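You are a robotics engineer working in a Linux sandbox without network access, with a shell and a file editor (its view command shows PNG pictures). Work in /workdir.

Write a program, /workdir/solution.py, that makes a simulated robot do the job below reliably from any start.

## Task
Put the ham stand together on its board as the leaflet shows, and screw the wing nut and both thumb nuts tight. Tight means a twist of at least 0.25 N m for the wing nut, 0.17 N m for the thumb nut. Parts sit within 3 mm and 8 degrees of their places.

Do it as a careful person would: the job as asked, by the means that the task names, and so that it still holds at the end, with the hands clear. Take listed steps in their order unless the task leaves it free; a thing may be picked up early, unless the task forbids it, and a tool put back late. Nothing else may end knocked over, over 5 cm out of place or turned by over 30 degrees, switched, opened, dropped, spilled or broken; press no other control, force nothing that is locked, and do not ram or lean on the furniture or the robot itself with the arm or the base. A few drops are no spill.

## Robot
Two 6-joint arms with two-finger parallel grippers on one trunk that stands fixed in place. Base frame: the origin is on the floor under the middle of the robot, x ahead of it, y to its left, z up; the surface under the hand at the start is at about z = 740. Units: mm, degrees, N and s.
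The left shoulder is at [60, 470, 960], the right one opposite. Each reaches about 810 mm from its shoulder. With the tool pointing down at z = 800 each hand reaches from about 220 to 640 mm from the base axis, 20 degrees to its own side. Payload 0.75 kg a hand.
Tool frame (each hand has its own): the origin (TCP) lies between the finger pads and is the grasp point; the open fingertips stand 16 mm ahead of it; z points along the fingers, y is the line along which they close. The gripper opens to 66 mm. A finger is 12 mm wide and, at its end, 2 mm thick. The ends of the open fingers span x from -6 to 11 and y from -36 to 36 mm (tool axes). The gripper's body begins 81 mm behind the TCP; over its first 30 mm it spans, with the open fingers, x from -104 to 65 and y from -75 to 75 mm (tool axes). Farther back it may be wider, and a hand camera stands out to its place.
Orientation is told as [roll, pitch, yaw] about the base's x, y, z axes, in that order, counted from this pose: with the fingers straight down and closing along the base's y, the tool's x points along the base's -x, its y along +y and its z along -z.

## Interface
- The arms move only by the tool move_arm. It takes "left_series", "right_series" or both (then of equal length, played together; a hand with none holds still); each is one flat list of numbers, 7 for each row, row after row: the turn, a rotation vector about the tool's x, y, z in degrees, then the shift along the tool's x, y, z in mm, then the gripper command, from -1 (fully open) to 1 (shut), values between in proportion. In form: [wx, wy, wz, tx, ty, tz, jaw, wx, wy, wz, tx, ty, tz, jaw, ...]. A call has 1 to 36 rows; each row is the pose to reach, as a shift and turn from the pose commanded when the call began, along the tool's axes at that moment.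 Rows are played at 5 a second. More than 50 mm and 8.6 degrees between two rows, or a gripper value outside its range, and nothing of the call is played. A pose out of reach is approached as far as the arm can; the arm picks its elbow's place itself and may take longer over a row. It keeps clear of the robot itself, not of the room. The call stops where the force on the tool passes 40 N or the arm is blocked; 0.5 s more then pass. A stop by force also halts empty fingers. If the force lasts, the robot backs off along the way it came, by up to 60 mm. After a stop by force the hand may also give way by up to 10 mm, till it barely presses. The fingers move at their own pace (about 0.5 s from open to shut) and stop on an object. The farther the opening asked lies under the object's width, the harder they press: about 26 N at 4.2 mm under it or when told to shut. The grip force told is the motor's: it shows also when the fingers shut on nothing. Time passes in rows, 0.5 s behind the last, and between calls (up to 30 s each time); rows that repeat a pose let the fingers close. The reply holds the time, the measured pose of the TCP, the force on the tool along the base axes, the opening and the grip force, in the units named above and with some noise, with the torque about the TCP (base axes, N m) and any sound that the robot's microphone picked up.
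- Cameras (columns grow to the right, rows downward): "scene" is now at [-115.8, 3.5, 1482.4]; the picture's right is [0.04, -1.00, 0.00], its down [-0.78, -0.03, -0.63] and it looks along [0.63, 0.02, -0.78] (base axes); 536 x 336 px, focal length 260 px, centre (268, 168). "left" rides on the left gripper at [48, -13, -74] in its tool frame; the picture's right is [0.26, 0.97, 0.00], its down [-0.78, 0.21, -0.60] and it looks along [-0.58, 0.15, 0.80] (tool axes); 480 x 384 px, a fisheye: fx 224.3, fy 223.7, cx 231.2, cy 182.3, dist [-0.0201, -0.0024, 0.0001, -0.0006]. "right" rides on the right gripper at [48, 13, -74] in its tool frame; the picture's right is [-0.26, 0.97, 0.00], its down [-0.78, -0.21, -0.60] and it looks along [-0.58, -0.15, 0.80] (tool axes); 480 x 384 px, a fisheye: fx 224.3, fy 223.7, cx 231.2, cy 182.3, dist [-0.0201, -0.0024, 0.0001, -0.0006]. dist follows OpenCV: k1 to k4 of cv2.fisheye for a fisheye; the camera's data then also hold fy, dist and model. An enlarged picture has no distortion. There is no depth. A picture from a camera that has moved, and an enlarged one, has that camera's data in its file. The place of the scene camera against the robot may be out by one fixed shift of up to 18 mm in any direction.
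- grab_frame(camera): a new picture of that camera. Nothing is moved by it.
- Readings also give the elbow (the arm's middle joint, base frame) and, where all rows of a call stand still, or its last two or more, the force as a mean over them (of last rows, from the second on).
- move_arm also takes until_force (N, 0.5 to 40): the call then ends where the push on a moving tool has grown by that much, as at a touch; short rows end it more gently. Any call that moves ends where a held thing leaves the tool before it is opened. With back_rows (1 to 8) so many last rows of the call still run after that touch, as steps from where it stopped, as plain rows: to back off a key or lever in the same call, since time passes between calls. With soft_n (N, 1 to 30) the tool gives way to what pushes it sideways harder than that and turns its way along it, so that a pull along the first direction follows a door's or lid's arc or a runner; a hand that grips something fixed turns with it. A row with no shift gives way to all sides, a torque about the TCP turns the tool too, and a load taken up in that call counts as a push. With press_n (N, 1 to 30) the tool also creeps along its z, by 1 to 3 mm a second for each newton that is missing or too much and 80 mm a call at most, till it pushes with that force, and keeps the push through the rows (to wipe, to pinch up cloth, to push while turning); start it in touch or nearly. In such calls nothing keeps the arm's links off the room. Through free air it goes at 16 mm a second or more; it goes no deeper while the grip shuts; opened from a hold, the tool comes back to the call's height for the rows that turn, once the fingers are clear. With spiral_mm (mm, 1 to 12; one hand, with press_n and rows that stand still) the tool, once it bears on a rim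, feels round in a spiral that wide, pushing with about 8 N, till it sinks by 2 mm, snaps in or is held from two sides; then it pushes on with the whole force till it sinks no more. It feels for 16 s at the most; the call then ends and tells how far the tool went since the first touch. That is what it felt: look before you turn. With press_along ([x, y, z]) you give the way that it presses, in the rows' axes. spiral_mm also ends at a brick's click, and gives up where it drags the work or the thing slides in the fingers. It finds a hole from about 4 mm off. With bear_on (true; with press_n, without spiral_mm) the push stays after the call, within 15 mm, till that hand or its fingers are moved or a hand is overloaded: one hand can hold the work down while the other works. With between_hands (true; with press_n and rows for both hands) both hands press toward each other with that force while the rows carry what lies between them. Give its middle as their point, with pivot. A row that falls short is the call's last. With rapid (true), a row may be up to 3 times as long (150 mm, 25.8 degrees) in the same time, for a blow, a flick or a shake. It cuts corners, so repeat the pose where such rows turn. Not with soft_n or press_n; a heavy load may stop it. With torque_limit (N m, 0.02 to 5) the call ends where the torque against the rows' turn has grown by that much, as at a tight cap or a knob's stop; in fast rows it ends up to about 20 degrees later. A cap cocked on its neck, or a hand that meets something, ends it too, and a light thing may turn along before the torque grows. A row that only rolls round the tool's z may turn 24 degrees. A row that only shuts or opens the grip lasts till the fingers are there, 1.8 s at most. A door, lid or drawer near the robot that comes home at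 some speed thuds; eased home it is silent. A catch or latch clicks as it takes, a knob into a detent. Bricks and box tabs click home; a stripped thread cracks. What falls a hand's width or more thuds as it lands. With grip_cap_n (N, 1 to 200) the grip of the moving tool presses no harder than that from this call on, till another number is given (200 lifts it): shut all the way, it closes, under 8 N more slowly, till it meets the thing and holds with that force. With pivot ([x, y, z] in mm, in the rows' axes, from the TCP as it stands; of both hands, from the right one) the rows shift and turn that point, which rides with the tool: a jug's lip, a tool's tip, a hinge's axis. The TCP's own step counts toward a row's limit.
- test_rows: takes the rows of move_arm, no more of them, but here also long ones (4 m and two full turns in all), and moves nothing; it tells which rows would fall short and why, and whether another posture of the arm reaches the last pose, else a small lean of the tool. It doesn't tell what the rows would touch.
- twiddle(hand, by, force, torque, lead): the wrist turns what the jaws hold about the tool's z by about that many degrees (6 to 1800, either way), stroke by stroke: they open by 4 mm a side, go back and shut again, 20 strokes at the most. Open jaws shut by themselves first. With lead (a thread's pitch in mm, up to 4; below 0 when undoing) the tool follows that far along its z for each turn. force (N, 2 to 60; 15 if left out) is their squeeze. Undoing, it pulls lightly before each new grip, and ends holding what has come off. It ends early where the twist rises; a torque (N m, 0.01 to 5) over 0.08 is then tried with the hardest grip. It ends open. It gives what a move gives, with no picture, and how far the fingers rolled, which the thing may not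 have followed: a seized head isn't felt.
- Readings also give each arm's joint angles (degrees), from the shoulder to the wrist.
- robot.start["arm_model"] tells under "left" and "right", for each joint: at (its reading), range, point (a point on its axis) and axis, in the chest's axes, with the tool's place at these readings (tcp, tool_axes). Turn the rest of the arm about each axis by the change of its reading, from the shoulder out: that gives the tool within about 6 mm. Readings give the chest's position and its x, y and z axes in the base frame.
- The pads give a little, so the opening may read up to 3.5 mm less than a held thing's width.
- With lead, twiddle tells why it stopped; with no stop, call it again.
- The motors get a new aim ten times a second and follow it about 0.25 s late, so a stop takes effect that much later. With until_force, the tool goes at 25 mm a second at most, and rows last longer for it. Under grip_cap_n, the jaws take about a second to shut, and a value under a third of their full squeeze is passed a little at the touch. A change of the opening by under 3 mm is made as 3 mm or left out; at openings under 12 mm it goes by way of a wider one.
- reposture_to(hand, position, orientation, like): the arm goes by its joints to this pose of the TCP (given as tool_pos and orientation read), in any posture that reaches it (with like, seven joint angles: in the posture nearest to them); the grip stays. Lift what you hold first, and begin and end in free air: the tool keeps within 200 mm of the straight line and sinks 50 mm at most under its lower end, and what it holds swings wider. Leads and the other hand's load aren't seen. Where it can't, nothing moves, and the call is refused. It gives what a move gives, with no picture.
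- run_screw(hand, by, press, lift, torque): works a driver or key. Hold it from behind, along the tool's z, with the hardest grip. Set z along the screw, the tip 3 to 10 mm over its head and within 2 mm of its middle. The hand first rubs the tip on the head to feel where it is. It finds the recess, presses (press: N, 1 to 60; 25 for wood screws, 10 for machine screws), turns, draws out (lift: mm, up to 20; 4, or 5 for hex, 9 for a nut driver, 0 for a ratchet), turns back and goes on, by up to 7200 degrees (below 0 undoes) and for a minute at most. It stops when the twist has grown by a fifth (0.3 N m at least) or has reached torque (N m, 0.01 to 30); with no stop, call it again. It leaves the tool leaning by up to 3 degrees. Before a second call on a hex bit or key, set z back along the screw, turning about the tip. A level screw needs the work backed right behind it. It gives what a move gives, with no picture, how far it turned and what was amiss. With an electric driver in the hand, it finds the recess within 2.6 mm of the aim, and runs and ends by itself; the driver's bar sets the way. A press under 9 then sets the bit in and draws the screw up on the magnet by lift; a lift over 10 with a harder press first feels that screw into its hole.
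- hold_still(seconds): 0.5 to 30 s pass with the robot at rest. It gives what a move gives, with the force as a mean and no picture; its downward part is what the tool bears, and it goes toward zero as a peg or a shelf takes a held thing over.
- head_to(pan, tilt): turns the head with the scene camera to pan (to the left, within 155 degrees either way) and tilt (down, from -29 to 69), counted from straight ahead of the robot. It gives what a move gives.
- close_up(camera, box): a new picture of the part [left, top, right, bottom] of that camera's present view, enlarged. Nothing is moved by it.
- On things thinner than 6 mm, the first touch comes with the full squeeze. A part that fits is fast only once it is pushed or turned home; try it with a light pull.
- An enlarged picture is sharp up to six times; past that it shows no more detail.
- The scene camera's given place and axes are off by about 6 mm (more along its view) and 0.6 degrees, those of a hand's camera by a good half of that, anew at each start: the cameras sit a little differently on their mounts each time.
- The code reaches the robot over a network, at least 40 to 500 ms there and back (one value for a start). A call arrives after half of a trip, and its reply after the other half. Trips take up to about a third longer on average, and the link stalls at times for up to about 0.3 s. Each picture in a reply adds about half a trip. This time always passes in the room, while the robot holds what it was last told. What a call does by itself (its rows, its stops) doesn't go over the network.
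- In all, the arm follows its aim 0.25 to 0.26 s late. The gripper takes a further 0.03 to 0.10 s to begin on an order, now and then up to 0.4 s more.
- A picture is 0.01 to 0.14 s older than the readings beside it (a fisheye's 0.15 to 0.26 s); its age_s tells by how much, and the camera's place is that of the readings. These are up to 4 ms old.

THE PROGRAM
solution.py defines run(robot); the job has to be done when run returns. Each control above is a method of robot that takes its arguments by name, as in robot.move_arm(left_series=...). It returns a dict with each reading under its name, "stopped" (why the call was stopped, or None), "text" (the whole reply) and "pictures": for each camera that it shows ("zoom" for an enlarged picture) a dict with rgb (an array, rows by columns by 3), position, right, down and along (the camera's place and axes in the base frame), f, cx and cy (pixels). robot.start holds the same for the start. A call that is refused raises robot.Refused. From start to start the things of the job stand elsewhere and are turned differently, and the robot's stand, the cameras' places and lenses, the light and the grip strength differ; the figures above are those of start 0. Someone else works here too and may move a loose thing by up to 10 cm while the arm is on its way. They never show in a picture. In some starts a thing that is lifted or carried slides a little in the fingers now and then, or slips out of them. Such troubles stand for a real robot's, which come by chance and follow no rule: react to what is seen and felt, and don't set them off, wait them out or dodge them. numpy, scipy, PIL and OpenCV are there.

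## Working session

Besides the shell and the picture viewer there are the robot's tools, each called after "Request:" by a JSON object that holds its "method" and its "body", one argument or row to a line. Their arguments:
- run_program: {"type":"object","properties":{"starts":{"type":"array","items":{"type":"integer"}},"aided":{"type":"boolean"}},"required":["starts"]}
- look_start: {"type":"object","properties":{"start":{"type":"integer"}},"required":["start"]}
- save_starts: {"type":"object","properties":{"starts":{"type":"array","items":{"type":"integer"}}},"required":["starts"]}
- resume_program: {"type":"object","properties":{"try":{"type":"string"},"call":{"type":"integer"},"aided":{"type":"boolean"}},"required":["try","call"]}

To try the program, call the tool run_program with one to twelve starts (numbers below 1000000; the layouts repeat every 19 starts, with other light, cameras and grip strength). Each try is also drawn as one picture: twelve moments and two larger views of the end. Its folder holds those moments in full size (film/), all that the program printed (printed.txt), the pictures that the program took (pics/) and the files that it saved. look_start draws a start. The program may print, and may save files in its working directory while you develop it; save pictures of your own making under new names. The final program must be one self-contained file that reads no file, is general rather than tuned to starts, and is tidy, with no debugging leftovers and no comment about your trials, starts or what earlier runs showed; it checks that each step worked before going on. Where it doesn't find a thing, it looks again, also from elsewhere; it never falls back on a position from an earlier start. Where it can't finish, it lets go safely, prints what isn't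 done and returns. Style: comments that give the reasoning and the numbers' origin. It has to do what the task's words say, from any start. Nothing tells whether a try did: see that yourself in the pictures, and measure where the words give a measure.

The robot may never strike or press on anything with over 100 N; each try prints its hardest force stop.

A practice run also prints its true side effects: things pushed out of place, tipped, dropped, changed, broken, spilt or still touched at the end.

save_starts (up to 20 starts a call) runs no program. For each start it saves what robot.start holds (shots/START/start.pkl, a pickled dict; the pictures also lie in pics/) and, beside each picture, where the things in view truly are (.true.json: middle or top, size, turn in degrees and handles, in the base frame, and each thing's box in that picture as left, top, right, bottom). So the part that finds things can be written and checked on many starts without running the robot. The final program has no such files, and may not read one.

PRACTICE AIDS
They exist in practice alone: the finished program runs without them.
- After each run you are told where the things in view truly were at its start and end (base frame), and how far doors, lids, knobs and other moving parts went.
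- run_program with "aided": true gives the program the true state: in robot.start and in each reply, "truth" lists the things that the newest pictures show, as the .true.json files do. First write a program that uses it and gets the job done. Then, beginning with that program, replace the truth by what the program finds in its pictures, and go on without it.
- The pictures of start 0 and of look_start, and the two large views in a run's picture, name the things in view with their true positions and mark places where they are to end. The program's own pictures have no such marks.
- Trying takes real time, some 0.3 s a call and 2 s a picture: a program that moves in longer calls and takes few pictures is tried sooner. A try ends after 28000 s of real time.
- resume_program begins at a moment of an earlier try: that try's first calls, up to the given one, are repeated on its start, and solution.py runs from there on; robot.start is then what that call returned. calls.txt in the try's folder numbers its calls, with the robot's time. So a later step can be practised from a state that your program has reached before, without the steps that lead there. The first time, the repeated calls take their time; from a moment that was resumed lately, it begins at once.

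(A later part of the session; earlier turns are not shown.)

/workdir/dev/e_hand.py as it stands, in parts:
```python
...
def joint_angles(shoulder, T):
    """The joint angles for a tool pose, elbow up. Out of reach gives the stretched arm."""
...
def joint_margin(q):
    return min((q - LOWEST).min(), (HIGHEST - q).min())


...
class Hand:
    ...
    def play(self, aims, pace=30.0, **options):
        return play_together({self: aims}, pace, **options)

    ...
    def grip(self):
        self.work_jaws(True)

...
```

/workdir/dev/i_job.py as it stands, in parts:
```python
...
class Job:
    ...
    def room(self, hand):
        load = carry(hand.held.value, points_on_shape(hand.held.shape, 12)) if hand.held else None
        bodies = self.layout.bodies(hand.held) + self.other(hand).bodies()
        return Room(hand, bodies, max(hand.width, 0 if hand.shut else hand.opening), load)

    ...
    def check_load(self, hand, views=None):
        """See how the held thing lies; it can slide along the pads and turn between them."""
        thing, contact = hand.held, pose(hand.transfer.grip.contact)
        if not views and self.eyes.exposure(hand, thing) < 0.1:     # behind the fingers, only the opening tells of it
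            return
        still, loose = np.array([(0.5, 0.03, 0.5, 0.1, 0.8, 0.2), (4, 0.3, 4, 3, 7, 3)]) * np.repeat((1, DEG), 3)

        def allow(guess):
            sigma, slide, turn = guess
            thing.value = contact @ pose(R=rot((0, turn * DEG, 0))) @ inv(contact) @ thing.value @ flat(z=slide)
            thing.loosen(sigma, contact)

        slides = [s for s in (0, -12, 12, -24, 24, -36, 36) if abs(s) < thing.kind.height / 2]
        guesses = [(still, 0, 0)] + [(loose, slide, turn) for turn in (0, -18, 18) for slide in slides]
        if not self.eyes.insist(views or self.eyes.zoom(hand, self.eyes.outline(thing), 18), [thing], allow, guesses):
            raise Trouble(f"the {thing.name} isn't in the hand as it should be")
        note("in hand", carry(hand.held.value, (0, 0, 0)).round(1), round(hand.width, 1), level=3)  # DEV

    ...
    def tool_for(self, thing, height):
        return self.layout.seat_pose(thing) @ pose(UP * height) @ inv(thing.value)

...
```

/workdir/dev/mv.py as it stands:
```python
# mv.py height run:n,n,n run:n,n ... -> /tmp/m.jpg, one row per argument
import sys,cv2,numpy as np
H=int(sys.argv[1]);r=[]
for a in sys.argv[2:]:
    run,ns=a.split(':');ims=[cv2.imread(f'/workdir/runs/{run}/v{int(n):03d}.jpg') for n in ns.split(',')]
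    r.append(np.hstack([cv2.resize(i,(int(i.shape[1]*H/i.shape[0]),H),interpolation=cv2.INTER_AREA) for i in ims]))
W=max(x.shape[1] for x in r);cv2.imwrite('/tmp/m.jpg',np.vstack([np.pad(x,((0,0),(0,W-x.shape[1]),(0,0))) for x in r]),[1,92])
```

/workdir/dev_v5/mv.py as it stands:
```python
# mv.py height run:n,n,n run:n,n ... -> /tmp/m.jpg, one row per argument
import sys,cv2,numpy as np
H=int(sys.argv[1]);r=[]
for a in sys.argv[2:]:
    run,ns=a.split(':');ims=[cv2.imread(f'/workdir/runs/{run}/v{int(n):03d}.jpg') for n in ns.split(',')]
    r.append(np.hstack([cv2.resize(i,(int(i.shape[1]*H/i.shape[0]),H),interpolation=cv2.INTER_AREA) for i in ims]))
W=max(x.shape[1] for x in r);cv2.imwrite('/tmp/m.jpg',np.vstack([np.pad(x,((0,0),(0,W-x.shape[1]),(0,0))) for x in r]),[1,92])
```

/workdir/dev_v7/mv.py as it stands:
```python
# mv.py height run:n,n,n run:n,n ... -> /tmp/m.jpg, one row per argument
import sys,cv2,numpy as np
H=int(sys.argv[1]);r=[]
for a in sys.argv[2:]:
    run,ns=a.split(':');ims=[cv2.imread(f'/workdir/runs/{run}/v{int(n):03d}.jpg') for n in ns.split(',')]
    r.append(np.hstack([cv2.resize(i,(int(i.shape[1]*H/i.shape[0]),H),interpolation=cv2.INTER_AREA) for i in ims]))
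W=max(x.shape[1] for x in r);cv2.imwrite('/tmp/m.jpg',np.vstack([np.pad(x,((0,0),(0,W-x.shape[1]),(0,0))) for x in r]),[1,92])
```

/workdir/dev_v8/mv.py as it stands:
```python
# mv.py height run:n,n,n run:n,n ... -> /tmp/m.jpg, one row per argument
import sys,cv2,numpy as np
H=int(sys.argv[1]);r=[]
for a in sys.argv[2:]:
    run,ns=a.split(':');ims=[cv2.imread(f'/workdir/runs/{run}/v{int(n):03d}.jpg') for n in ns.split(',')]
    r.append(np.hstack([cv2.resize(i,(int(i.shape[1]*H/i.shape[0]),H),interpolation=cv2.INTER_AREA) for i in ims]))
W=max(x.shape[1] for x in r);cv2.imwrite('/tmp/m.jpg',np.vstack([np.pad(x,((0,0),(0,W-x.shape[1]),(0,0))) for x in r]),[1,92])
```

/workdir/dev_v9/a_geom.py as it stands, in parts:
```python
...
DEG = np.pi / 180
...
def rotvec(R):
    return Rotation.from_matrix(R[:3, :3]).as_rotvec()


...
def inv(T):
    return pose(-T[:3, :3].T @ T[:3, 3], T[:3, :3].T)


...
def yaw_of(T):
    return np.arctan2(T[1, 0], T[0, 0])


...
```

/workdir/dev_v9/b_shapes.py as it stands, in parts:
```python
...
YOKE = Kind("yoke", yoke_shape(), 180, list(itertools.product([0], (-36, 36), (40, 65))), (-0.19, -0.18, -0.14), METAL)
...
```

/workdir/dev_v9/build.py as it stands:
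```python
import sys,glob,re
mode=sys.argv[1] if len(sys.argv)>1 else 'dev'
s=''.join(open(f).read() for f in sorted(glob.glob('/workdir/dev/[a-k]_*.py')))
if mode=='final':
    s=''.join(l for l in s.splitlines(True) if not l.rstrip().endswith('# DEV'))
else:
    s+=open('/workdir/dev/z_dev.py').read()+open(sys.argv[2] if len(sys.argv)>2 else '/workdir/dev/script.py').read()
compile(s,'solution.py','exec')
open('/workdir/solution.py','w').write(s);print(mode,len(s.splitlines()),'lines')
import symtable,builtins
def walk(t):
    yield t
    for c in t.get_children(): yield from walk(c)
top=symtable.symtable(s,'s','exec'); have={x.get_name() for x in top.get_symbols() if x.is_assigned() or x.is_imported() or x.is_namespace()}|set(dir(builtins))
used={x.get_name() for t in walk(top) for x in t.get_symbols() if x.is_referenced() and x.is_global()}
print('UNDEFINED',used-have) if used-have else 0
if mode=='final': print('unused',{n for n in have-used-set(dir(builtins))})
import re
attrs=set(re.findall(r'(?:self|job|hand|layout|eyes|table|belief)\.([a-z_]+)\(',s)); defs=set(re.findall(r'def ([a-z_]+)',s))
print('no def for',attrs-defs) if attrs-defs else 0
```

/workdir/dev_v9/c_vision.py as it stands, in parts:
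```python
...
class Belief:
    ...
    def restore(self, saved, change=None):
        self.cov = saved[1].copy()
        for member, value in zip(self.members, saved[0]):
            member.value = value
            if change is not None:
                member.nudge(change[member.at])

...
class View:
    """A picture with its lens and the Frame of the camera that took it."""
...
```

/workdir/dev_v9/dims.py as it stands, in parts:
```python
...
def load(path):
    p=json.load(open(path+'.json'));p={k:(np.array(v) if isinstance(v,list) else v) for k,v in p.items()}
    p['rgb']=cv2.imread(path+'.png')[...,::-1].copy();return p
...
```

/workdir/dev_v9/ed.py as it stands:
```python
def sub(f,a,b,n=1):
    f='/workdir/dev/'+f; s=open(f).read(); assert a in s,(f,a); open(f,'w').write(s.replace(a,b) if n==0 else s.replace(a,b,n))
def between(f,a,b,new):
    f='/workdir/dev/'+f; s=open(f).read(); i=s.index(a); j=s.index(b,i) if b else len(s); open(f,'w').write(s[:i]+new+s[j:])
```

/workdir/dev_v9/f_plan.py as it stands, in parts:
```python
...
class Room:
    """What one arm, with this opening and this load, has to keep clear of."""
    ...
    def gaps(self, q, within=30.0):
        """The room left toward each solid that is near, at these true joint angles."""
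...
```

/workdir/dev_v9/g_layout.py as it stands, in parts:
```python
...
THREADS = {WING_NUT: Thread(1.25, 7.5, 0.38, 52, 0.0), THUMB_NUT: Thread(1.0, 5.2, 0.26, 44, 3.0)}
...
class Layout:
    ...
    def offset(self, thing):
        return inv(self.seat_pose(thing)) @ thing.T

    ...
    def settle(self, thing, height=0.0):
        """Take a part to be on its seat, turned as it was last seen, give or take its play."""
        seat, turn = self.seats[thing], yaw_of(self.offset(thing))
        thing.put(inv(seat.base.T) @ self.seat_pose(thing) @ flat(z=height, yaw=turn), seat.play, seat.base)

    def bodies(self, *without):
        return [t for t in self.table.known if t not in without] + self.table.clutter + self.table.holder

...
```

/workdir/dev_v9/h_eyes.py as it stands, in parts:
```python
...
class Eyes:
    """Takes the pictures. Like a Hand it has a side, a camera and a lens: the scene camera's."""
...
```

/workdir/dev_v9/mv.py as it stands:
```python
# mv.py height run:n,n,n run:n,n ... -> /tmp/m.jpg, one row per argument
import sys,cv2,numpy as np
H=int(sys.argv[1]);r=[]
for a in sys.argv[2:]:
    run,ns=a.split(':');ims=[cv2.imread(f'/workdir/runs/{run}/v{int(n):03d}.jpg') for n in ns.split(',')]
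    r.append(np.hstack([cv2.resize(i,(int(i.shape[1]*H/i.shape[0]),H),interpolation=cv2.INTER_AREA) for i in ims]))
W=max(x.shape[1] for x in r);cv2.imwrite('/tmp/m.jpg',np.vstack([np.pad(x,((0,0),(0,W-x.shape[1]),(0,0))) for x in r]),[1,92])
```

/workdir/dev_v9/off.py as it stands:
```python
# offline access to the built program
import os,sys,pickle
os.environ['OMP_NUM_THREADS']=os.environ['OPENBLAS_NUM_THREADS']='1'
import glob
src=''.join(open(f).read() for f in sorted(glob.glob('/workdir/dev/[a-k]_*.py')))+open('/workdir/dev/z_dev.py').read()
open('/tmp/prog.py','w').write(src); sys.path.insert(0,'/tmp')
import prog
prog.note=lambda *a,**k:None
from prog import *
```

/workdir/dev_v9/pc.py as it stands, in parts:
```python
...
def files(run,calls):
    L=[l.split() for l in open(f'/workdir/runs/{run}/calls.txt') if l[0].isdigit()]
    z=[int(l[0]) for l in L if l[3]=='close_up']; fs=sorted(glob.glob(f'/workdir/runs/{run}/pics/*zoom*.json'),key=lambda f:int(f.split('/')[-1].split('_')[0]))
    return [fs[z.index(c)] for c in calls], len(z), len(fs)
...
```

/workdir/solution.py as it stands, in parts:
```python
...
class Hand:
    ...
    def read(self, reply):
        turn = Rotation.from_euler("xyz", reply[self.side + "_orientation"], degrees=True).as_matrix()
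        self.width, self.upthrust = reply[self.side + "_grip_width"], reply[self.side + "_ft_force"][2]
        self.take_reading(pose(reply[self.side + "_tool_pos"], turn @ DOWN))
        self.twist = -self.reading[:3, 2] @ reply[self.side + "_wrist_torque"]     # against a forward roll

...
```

```bash
cd /workdir; head -3 solution.py; python3 dev/mv.py 400 041_start129:247,251,286 041_start127:380,381; grep -n "TROUBLE" runs/041_start129/log.txt | cut -c1-120; awk '$1>=589 && $1<=640' runs/041_start129/log.txt | sed -E 's/ +/ /g' | grep -E "yoke|travel|fitted" | cut -c1-150 | head -60
```

```text
"""Put the ham stand together on its board, and screw its three nuts tight.

The leaflet's order is: cradle, dish, upright, arm, wing nut, yoke, clamp bar, two thumb nuts.
697: 555 1122.8  1865   TROUBLE the yoke isn't in the hand as it should be ['fit', 'enter', 'line_up', 'watch']
736: 576 1157.9  1949   TROUBLE the yoke isn't in the hand as it should be ['fit', 'enter', 'line_up', 'watch']
 594 1179.3 2014 travel right [317. 117. 994.] via 0 18
 597 1193.5 2028 v320 right+scene 0.21 yoke:100:0.28 yoke:154:0.17 moved [0.47 0.46]
 597 1193.5 2029 v321 right+scene 0.32 yoke:85:0.31 yoke:140:0.32 moved [10. 3.69]
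 597 1193.5 2029 v322 right+scene 0.36 yoke:70:0.34 yoke:132:0.37 moved [7.49 2.9 ]
 597 1193.5 2030 v323 right+scene 0.31 yoke:88:0.36 yoke:140:0.28 moved [21.04 4.7 ]
 597 1193.5 2030 v324 right+scene 0.68 yoke:58:0.58 yoke:110:0.74 moved [33.64 22.85]
 597 1193.5 2031 v325 right+scene 0.20 yoke:106:0.19 yoke:153:0.21 moved [19.19 6.45]
 597 1193.5 2031 v326 right+scene 0.63 yoke:58:0.38 yoke:105:0.77 moved [33.93 21.74]
 597 1193.5 2032 v327 right+scene 0.25 yoke:127:0.22 yoke:145:0.27 moved [10.91 17.2 ]
 597 1193.5 2032 v328 right+scene 0.73 yoke:60:0.63 yoke:110:0.78 moved [28.19 7.45]
 597 1193.5 2032 line up yoke [ 32.73 6.88 -12.6 ] miss 38.49 doubt 0.71
 603 1211.4 2071 v331 right+scene 0.32 yoke:57:0.37 yoke:127:0.29 moved [1.99 0.43]
 603 1211.4 2071 v332 right+scene 0.71 yoke:50:0.58 yoke:114:0.77 moved [18.23 11.91]
 603 1211.4 2071 v333 right+scene 0.58 yoke:54:0.48 yoke:110:0.63 moved [15.03 7.76]
 603 1211.4 2072 v334 right+scene 0.71 yoke:51:0.59 yoke:114:0.77 moved [22.18 12.42]
 603 1211.4 2072 v335 right+scene 0.49 yoke:55:0.46 yoke:108:0.50 moved [19.35 6.27]
 603 1211.4 2072 v336 right+scene 0.69 yoke:53:0.58 yoke:114:0.77 moved [30.15 12.62]
 603 1211.4 2073 v337 right+scene 0.54 yoke:49:0.20 yoke:102:0.70 moved [30.5 12.73]
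 603 1211.4 2073 v338 right+scene 0.25 yoke:106:0.24 yoke:126:0.26 moved [16.49 5.87]
 603 1211.4 2074 v339 right+scene 0.64 yoke:51:0.49 yoke:104:0.71 moved [7.82 9.53]
 603 1211.4 2074 v340 right+scene 0.63 yoke:52:0.47 yoke:111:0.70 moved [12.42 13.99]
 603 1211.4 2074 v341 right+scene 0.70 yoke:53:0.49 yoke:113:0.79 moved [17.87 13.33]
 603 1211.4 2075 v342 right+scene 0.57 yoke:51:0.38 yoke:109:0.66 moved [23.98 18.38]
 603 1211.4 2075 v343 right+scene 0.34 yoke:82:0.41 yoke:119:0.29 moved [14.02 4.61]
 603 1211.4 2076 v344 right+scene 0.47 yoke:27:0.53 yoke:113:0.46 moved [17.2 13.32]
 603 1211.4 2076 v345 right+scene 0.30 yoke:100:0.33 yoke:121:0.27 moved [15.29 3.89]
 603 1211.4 2076 v346 right+scene 0.56 yoke:55:0.54 yoke:111:0.57 moved [35.74 20.87]
 603 1211.4 2077 v347 right+scene 0.50 yoke:57:0.52 yoke:109:0.48 moved [38.03 19.39]
 603 1211.4 2077 v348 right+scene 0.56 yoke:53:0.57 yoke:111:0.55 moved [38.12 23.13]
 603 1211.4 2078 v349 right+scene 0.47 yoke:42:0.53 yoke:108:0.45 moved [40.39 18.3 ]
 603 1211.4 2078 v350 right+scene 0.31 yoke:79:0.30 yoke:133:0.31 moved [12.29 4.48]
 603 1211.4 2078 v351 right+scene 0.47 yoke:36:0.45 yoke:105:0.48 moved [50.32 20.93]
 603 1211.4 2079 v352 right+scene 0.28 yoke:80:0.27 yoke:141:0.28 moved [21.63 11.3 ]
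 603 1211.4 2079 line up yoke [15.65 -5.84 2.28] miss 19.02 doubt 0.75
 609 1233.3 2123 v356 right+scene 0.52 yoke:52:0.43 yoke:127:0.55 moved [1.86 0.68]
 609 1233.3 2123 v357 right+scene 0.81 yoke:51:0.58 yoke:128:0.90 moved [1.78 2.66]
 609 1233.3 2123 line up yoke [-0.91 -0.41 2.5 ] miss 1.57 doubt 0.75
 612 1238.7 2134 v361 right+scene 0.81 yoke:51:0.55 yoke:129:0.92 moved [0.4 0.12]
 612 1238.7 2134 line up yoke [-0.78 0.62 2.25] miss 1.10 doubt 0.69
 613 1242.2 2138 entered yoke [-1.8 0.7 15.89] of 18 4.20
 615 1242.2 2142 v365 right+scene 0.79 yoke:51:0.57 yoke:126:0.88 moved [1.37 0.91]
 618 1245.7 2152 v369 right+scene 0.79 yoke:52:0.58 yoke:126:0.88 moved [0.35 0.22]
 618 1245.7 2152 line up yoke [ 0.43 -0.88 3.18] miss 1.19 doubt 0.67
 624 1259.2 2175 v373 right+scene 0.83 yoke:52:0.65 yoke:128:0.91 moved [0.1 0.2]
 624 1259.2 2175 line up yoke [ 0.79 -0.98 3.49] miss 1.32 doubt 0.68
 630 1273.0 2199 v377 right+scene 0.82 yoke:52:0.64 yoke:128:0.89 moved [0.21 0.1 ]
 630 1273.0 2199 line up yoke [-1.38 1.13 2.83] miss 1.85 doubt 0.68
 635 1283.8 2217 v381 right+scene 0.85 yoke:52:0.66 yoke:128:0.93 moved [0.26 0.09]
 635 1283.8 2217 line up yoke [-0.5 -0.57 2.54] miss 0.82 doubt 0.68
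 636 1287.1 2221 entered yoke [-0.7 -0. 11.55] of 18 1.10
 638 1287.1 2224 v386 right+scene 0.79 yoke:52:0.60 yoke:127:0.86 moved [1.1 0.64]
```

View /tmp/m.jpg

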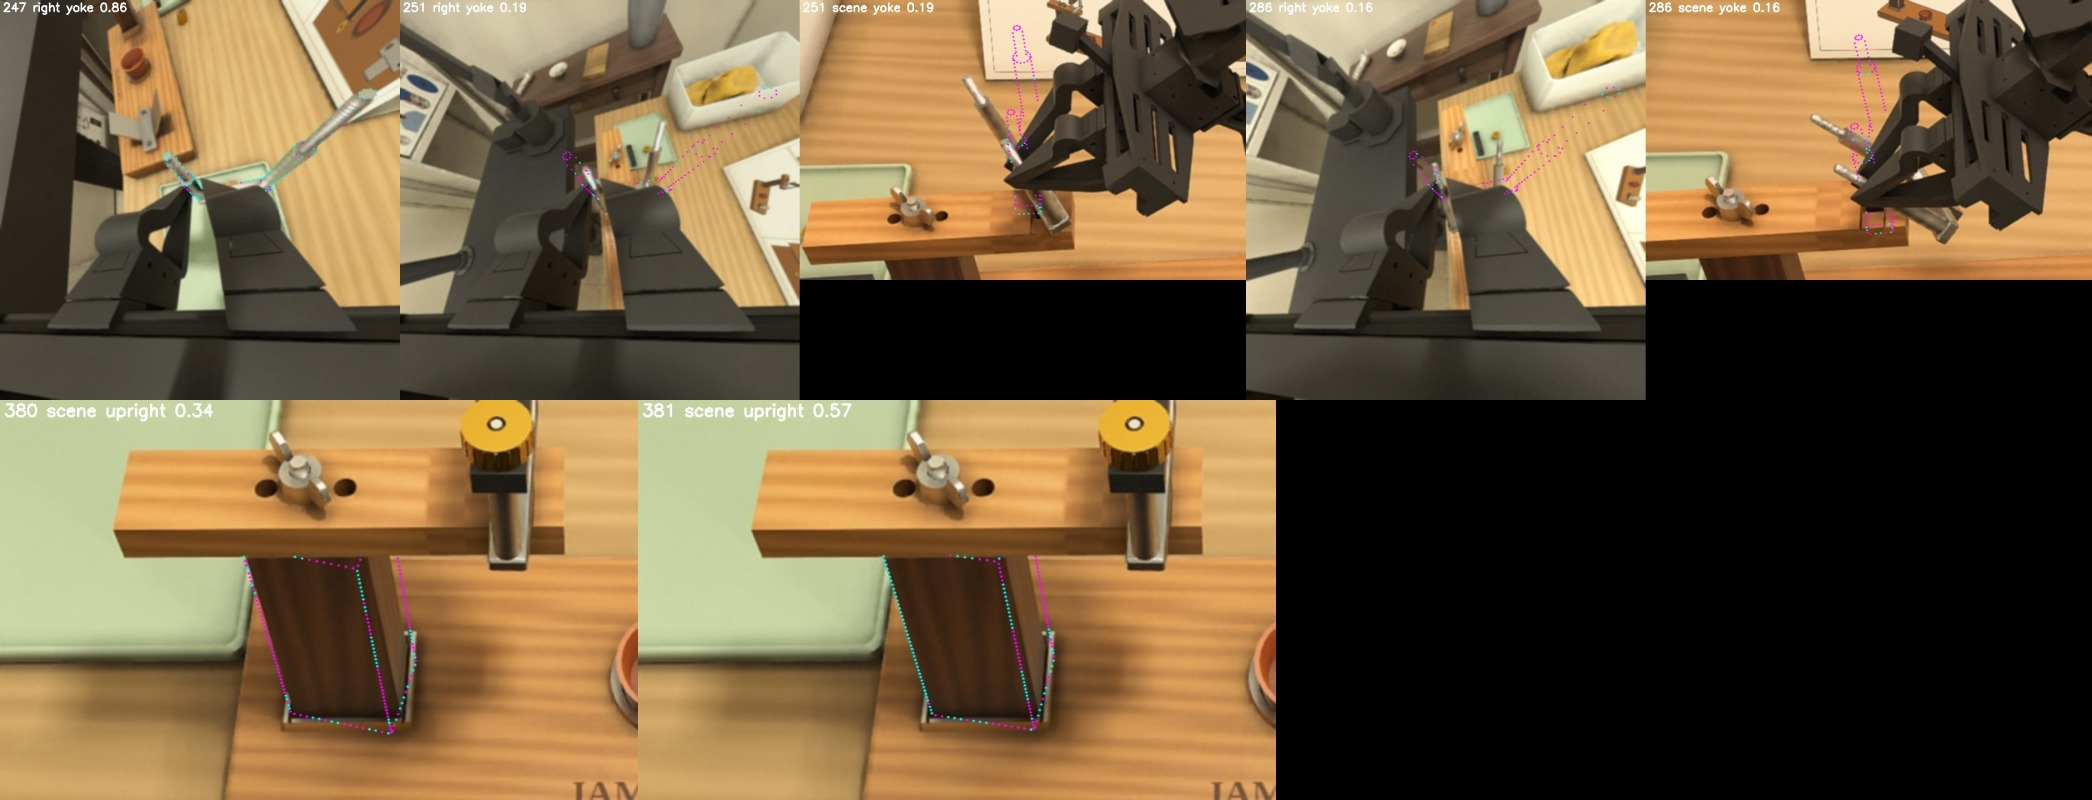

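```bash
cd /workdir/dev; python3 - <<'EOF'
from ed import *
sub('g_layout.py','''        seat, turn = self.seats[thing], yaw_of(self.offset(thing))
''','''        seat, turn = self.seats[thing], yaw_of(self.offset(thing))
        if thing.kind not in THREADS:   # its pins let it turn no farther
            turn = np.clip(turn, -2 * seat.play[5], 2 * seat.play[5])
''')
sub('i_job.py','''        guesses = [(still, 0, 0)] + [(loose, slide, turn) for turn in (0, -18, 18) for slide in slides]
''','''        turns = (0, -18, 18) + (-36, 36, -54, 54) * (thing.kind is YOKE)    # held by one round post, it can swing
        guesses = [(still, 0, 0)] + [(loose, slide, turn) for turn in turns for slide in slides]
''')
EOF
cat > t36.py <<'EOF'
from off import *
import json, pc, time
from PIL import Image
np.set_printoptions(precision=1,suppress=True,linewidth=200)
def pic(f):
    d=json.load(open(f)); d['rgb']=np.array(Image.open(f[:-5]+'.png').convert('RGB')); return d
for c in (555,576):
    job=restore(f'/workdir/runs/041_start129/ck_t{c}.pkl',None); h=job.hands[1]
    fs=pc.files('041_start129',[c-1,c])[0]
    views=[View(pic(fs[0]),h.camera),View(pic(fs[1]),job.eyes.camera)]
    see=Eyes.see; log=[]
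    def s(self,*a,**k):
        r=see(self,*a,**k); log.append(round(r,2)); return r
    Eyes.see=s; prog.record=lambda *a,**k:None
    was=h.held.value; t0=time.time()
    try: job.check_load(h,views)
    except Trouble as e: print(e)
    Eyes.see=see
    print(c,log,round(time.time()-t0),'s; turn in tool axes',rotvec(h.held.value@inv(was))/DEG,'lean',h.transfer.grip.lean)
    T=job.tool_for(h.held,30); q=joint_angles(h.shoulder,T)
    print('  tool z',T[:3,2],'margin',joint_margin(q)/DEG,'gap',job.room(h).gaps(q).min(), 'at seat', Room(h,job.layout.bodies(h.held),h.width).gaps(joint_angles(h.shoulder,job.tool_for(h.held,0))).min())
EOF
python3 t36.py
```

```text
the yoke isn't in the hand as it should be
555 [0.0, 0.0, 0.0, 0.0, 0.0, 0.0, 0.0, 0.0, 0.0, 0.0, 0.0, 0.0, 0.0, 0.0, 0.0, 0.0, 0.0, 0.0, 0.0, 0.0, 0.0, 0.0, 0.0, 0.0, 0.0, 0.0, 0.0, 0.0, 0.0, 0.0, 0.0, 0.0, 0.0, 0.0, 0.0, 0.0, 0.0, 0.0, 0.0, 0.0, 0.0, 0.0, 0.0, 0.0, 0.0, 0.0, 0.0, 0.0, 0.0, 0.0] 18 s; turn in tool axes [0. 0. 0.] lean 45
  tool z [-0.1  0.8 -0.6] margin 29.811218510407322 gap 11.999999999999886 at seat 24.70309636404056
the yoke isn't in the hand as it should be
576 [0.0, 0.0, 0.0, 0.0, 0.0, 0.0, 0.0, 0.0, 0.0, 0.0, 0.0, 0.0, 0.0, 0.0, 0.0, 0.0, 0.0, 0.0, 0.0, 0.0, 0.0, 0.0, 0.0, 0.0, 0.0, 0.0, 0.0, 0.0, 0.0, 0.0, 0.0, 0.0, 0.0, 0.0, 0.0, 0.0, 0.0, 0.0, 0.0, 0.0, 0.0, 0.0, 0.0, 0.0, 0.0, 0.0, 0.0, 0.0, 0.0, 0.0] 18 s; turn in tool axes [0. 0. 0.] lean 45
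  tool z [-0.1  0.8 -0.6] margin 29.83614911288603 gap 12.0 at seat 24.699345065454054
```

```bash
cd /workdir; ls; ls dev; grep -n "turns = (0" -n dev/i_job.py; diff <(cat dev_v9/i_job.py) dev/i_job.py; diff dev_v9/g_layout.py dev/g_layout.py; cat dev/t36.py
```

```text
dev
dev_v5
dev_v6
dev_v7
dev_v8
dev_v9
layouts.txt
mont.py
pics
runs
shots
solution.py
solution_v9.py
start0
a_geom.py
b_shapes.py
build.py
c_vision.py
cams.pkl
d_table.py
dims.py
dry.sh
e_hand.py
ed.py
f_plan.py
fitd.py
g_layout.py
h_eyes.py
i_job.py
kin.py
lg.sh
m_twist.py
mon.sh
mv.py
off.py
pc.py
res.sh
s_drag.py
s_drop.py
s_fall.py
s_fall2.py
s_fric.py
s_gauge.py
script.py
shapes_d.py
surv.py
t1.py
t10.py
t11.py
t12.py
t13.py
t14.py
t15.py
t16.py
t17.py
t18.py
t19.py
t2.py
t20.py
t21.py
t22.py
t23.py
t24.py
t25.py
t26.py
t27.py
t28.py
t29.py
t3.py
t30.py
t31.py
t32.py
t33.py
t34.py
t35.py
t36.py
t4.py
t5.py
t6.py
t7.py
t8.py
t9.py
tr.sh
vs.py
x0.py
x1.py
x2.py
x3.py
z_dev.py
206:        turns = (0, -18, 18) + (-36, 36, -54, 54) * (thing.kind is YOKE)    # held by one round post, it can swing
206c206,207
<         guesses = [(still, 0, 0)] + [(loose, slide, turn) for turn in (0, -18, 18) for slide in slides]
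---
>         turns = (0, -18, 18) + (-36, 36, -54, 54) * (thing.kind is YOKE)    # held by one round post, it can swing
>         guesses = [(still, 0, 0)] + [(loose, slide, turn) for turn in turns for slide in slides]
469,472c470
<         turned = hand.q[5] - start
<         self.turns[nut] += turned / (2 * np.pi)
<         nut.value = nut.value @ flat(z=-thread.pitch * turned / (2 * np.pi), yaw=-turned)
<         self.shake()
---
>         self.count_turn(nut, hand.q[5] - start)
474a473,492
>     def count_turn(self, nut, angle):
>         self.turns[nut] += angle / (2 * np.pi)
>         nut.value = nut.value @ flat(z=-THREADS[nut.kind].pitch * angle / (2 * np.pi), yaw=-angle)
>         self.shake()
> 
>     def gauge(self, hand, nut):
>         """Turn the nut in small steps, and return the most twist that it took. A weak grip rides over
>         the facets of a seated nut, one each 45 degrees, too briefly for a stop on torque."""
>         thread, twists = THREADS[nut.kind], [0.0]
>         self.wind_back(hand, nut)
>         hand.roll(4, 3.0)
>         friction, start = hand.twist, hand.q[5]     # what the wrist reads with open jaws
>         hand.grip()
>         while max(twists) < thread.torque and len(twists) <= 20:
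>             hand.roll(3, 3.0, pivot=thread.pad_x)
>             twists.append(hand.twist - friction)
>         note("gauge", nut.name, friction, np.array(twists), hand.width)  # DEV
>         self.count_turn(nut, hand.q[5] - start)
>         return max(twists)
> 
485,487c503,506
<             # A weak grip may slip on the seated nut just short of the limit, still well over the task's torque.
<             if slow and (met or self.turns[nut] > due + 2 and self.layout.height(nut) < 2.5):
<                 break
---
>             if slow:
>                 twist = thread.torque if met else self.gauge(hand, nut)
>                 if twist > 0.8 * thread.torque:     # a fifth over the task's torque
>                     break
498,499c517
<         print(f"The {nut.name} is down after {self.turns[nut]:.1f} turns:",
<               f"the twist rose to {thread.torque} N m." if met else "the fingers slip on it.")
---
>         print(f"The {nut.name} is down after {self.turns[nut]:.1f} turns, and took a twist of {twist:.2f} N m.")
68a69,70
>         if thing.kind not in THREADS:   # its pins let it turn no farther
>             turn = np.clip(turn, -2 * seat.play[5], 2 * seat.play[5])
from off import *
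import json, pc, time
from PIL import Image
np.set_printoptions(precision=1,suppress=True,linewidth=200)
def pic(f):
    d=json.load(open(f)); d['rgb']=np.array(Image.open(f[:-5]+'.png').convert('RGB')); return d
for c in (555,576):
    job=restore(f'/workdir/runs/041_start129/ck_t{c}.pkl',None); h=job.hands[1]
    fs=pc.files('041_start129',[c-1,c])[0]
    views=[View(pic(fs[0]),h.camera),View(pic(fs[1]),job.eyes.camera)]
    see=Eyes.see; log=[]
    def s(self,*a,**k):
        r=see(self,*a,**k); log.append(round(r,2)); return r
    Eyes.see=s; prog.record=lambda *a,**k:None
    was=h.held.value; t0=time.time()
    try: job.check_load(h,views)
    except Trouble as e: print(e)
    Eyes.see=see
    print(c,log,round(time.time()-t0),'s; turn in tool axes',rotvec(h.held.value@inv(was))/DEG,'lean',h.transfer.grip.lean)
    T=job.tool_for(h.held,30); q=joint_angles(h.shoulder,T)
    print('  tool z',T[:3,2],'margin',joint_margin(q)/DEG,'gap',job.room(h).gaps(q).min(), 'at seat', Room(h,job.layout.bodies(h.held),h.width).gaps(joint_angles(h.shoulder,job.tool_for(h.held,0))).min())
```

```bash
cd /workdir/dev; python3 - <<'EOF'
from ed import *
sub('i_job.py', """        turns = (0, -18, 18) + (-36, 36, -54, 54) * (thing.kind is YOKE)    # held by one round post, it can swing
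        guesses = [(still, 0, 0)] + [(loose, slide, turn) for turn in turns for slide in slides]
""", """        guesses = [(still, 0, 0)] + [(loose, slide, turn) for turn in (0, -18, 18) for slide in slides]
""")
EOF
cd /workdir; sed -n 55,80p dev/g_layout.py; python3 dev/build.py final; python3 -c "import ast;ast.parse(open('solution.py').read())"; diff solution_v9.py solution.py; md5sum solution.py
```

```text
        """How far a part is over its place."""
        return self.offset(thing)[2, 3]

    def standoff(self, thing):
        """The same for the highest corner of its underside; infinite if it is beside its pins."""
        offset = self.offset(thing)
        return offset[2, 3] + thing.kind.radius * np.sin(tilt_of(offset)) if norm(offset[:2, 3]) < 8 else np.inf

    def is_on_pins(self, thing):
        return self.standoff(thing) < self.seats[thing].entry - 2

    def settle(self, thing, height=0.0):
        """Take a part to be on its seat, turned as it was last seen, give or take its play."""
        seat, turn = self.seats[thing], yaw_of(self.offset(thing))
        if thing.kind not in THREADS:   # its pins let it turn no farther
            turn = np.clip(turn, -2 * seat.play[5], 2 * seat.play[5])
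        thing.put(inv(seat.base.T) @ self.seat_pose(thing) @ flat(z=height, yaw=turn), seat.play, seat.base)

    def bodies(self, *without):
        return [t for t in self.table.known if t not in without] + self.table.clutter + self.table.holder

    def nearest_hand(self, T):
        return min(self.hands, key=lambda h: norm(h.shoulder - T[:3, 3]))

    def plan_step(self, thing, source, turning=True):
        """The Transfer of a part to its seat, in the room as it will be at its turn."""
final 2573 lines
unused {'run', 'points_on_box'}
1057a1058
>         self.twist = -self.reading[:3, 2] @ reply[self.side + "_wrist_torque"]     # against a forward roll
1633a1635,1636
>         if thing.kind not in THREADS:   # its pins let it turn no farther
>             turn = np.clip(turn, -2 * seat.play[5], 2 * seat.play[5])
2360,2363c2363
<         turned = hand.q[5] - start
<         self.turns[nut] += turned / (2 * np.pi)
<         nut.value = nut.value @ flat(z=-thread.pitch * turned / (2 * np.pi), yaw=-turned)
<         self.shake()
---
>         self.count_turn(nut, hand.q[5] - start)
2365a2366,2384
>     def count_turn(self, nut, angle):
>         self.turns[nut] += angle / (2 * np.pi)
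>         nut.value = nut.value @ flat(z=-THREADS[nut.kind].pitch * angle / (2 * np.pi), yaw=-angle)
>         self.shake()
> 
>     def gauge(self, hand, nut):
>         """Turn the nut in small steps, and return the most twist that it took. A weak grip rides over
>         the facets of a seated nut, one each 45 degrees, too briefly for a stop on torque."""
>         thread, twists = THREADS[nut.kind], [0.0]
>         self.wind_back(hand, nut)
>         hand.roll(4, 3.0)
>         friction, start = hand.twist, hand.q[5]     # what the wrist reads with open jaws
>         hand.grip()
>         while max(twists) < thread.torque and len(twists) <= 20:
>             hand.roll(3, 3.0, pivot=thread.pad_x)
>             twists.append(hand.twist - friction)
>         self.count_turn(nut, hand.q[5] - start)
>         return max(twists)
> 
2376,2378c2395,2398
<             # A weak grip may slip on the seated nut just short of the limit, still well over the task's torque.
<             if slow and (met or self.turns[nut] > due + 2 and self.layout.height(nut) < 2.5):
<                 break
---
>             if slow:
>                 twist = thread.torque if met else self.gauge(hand, nut)
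>                 if twist > 0.8 * thread.torque:     # a fifth over the task's torque
>                     break
2388,2389c2408
<         print(f"The {nut.name} is down after {self.turns[nut]:.1f} turns:",
<               f"the twist rose to {thread.torque} N m." if met else "the fingers slip on it.")
---
>         print(f"The {nut.name} is down after {self.turns[nut]:.1f} turns, and took a twist of {twist:.2f} N m.")
39653990c0aed2086b300008daf406cb  solution.py
```

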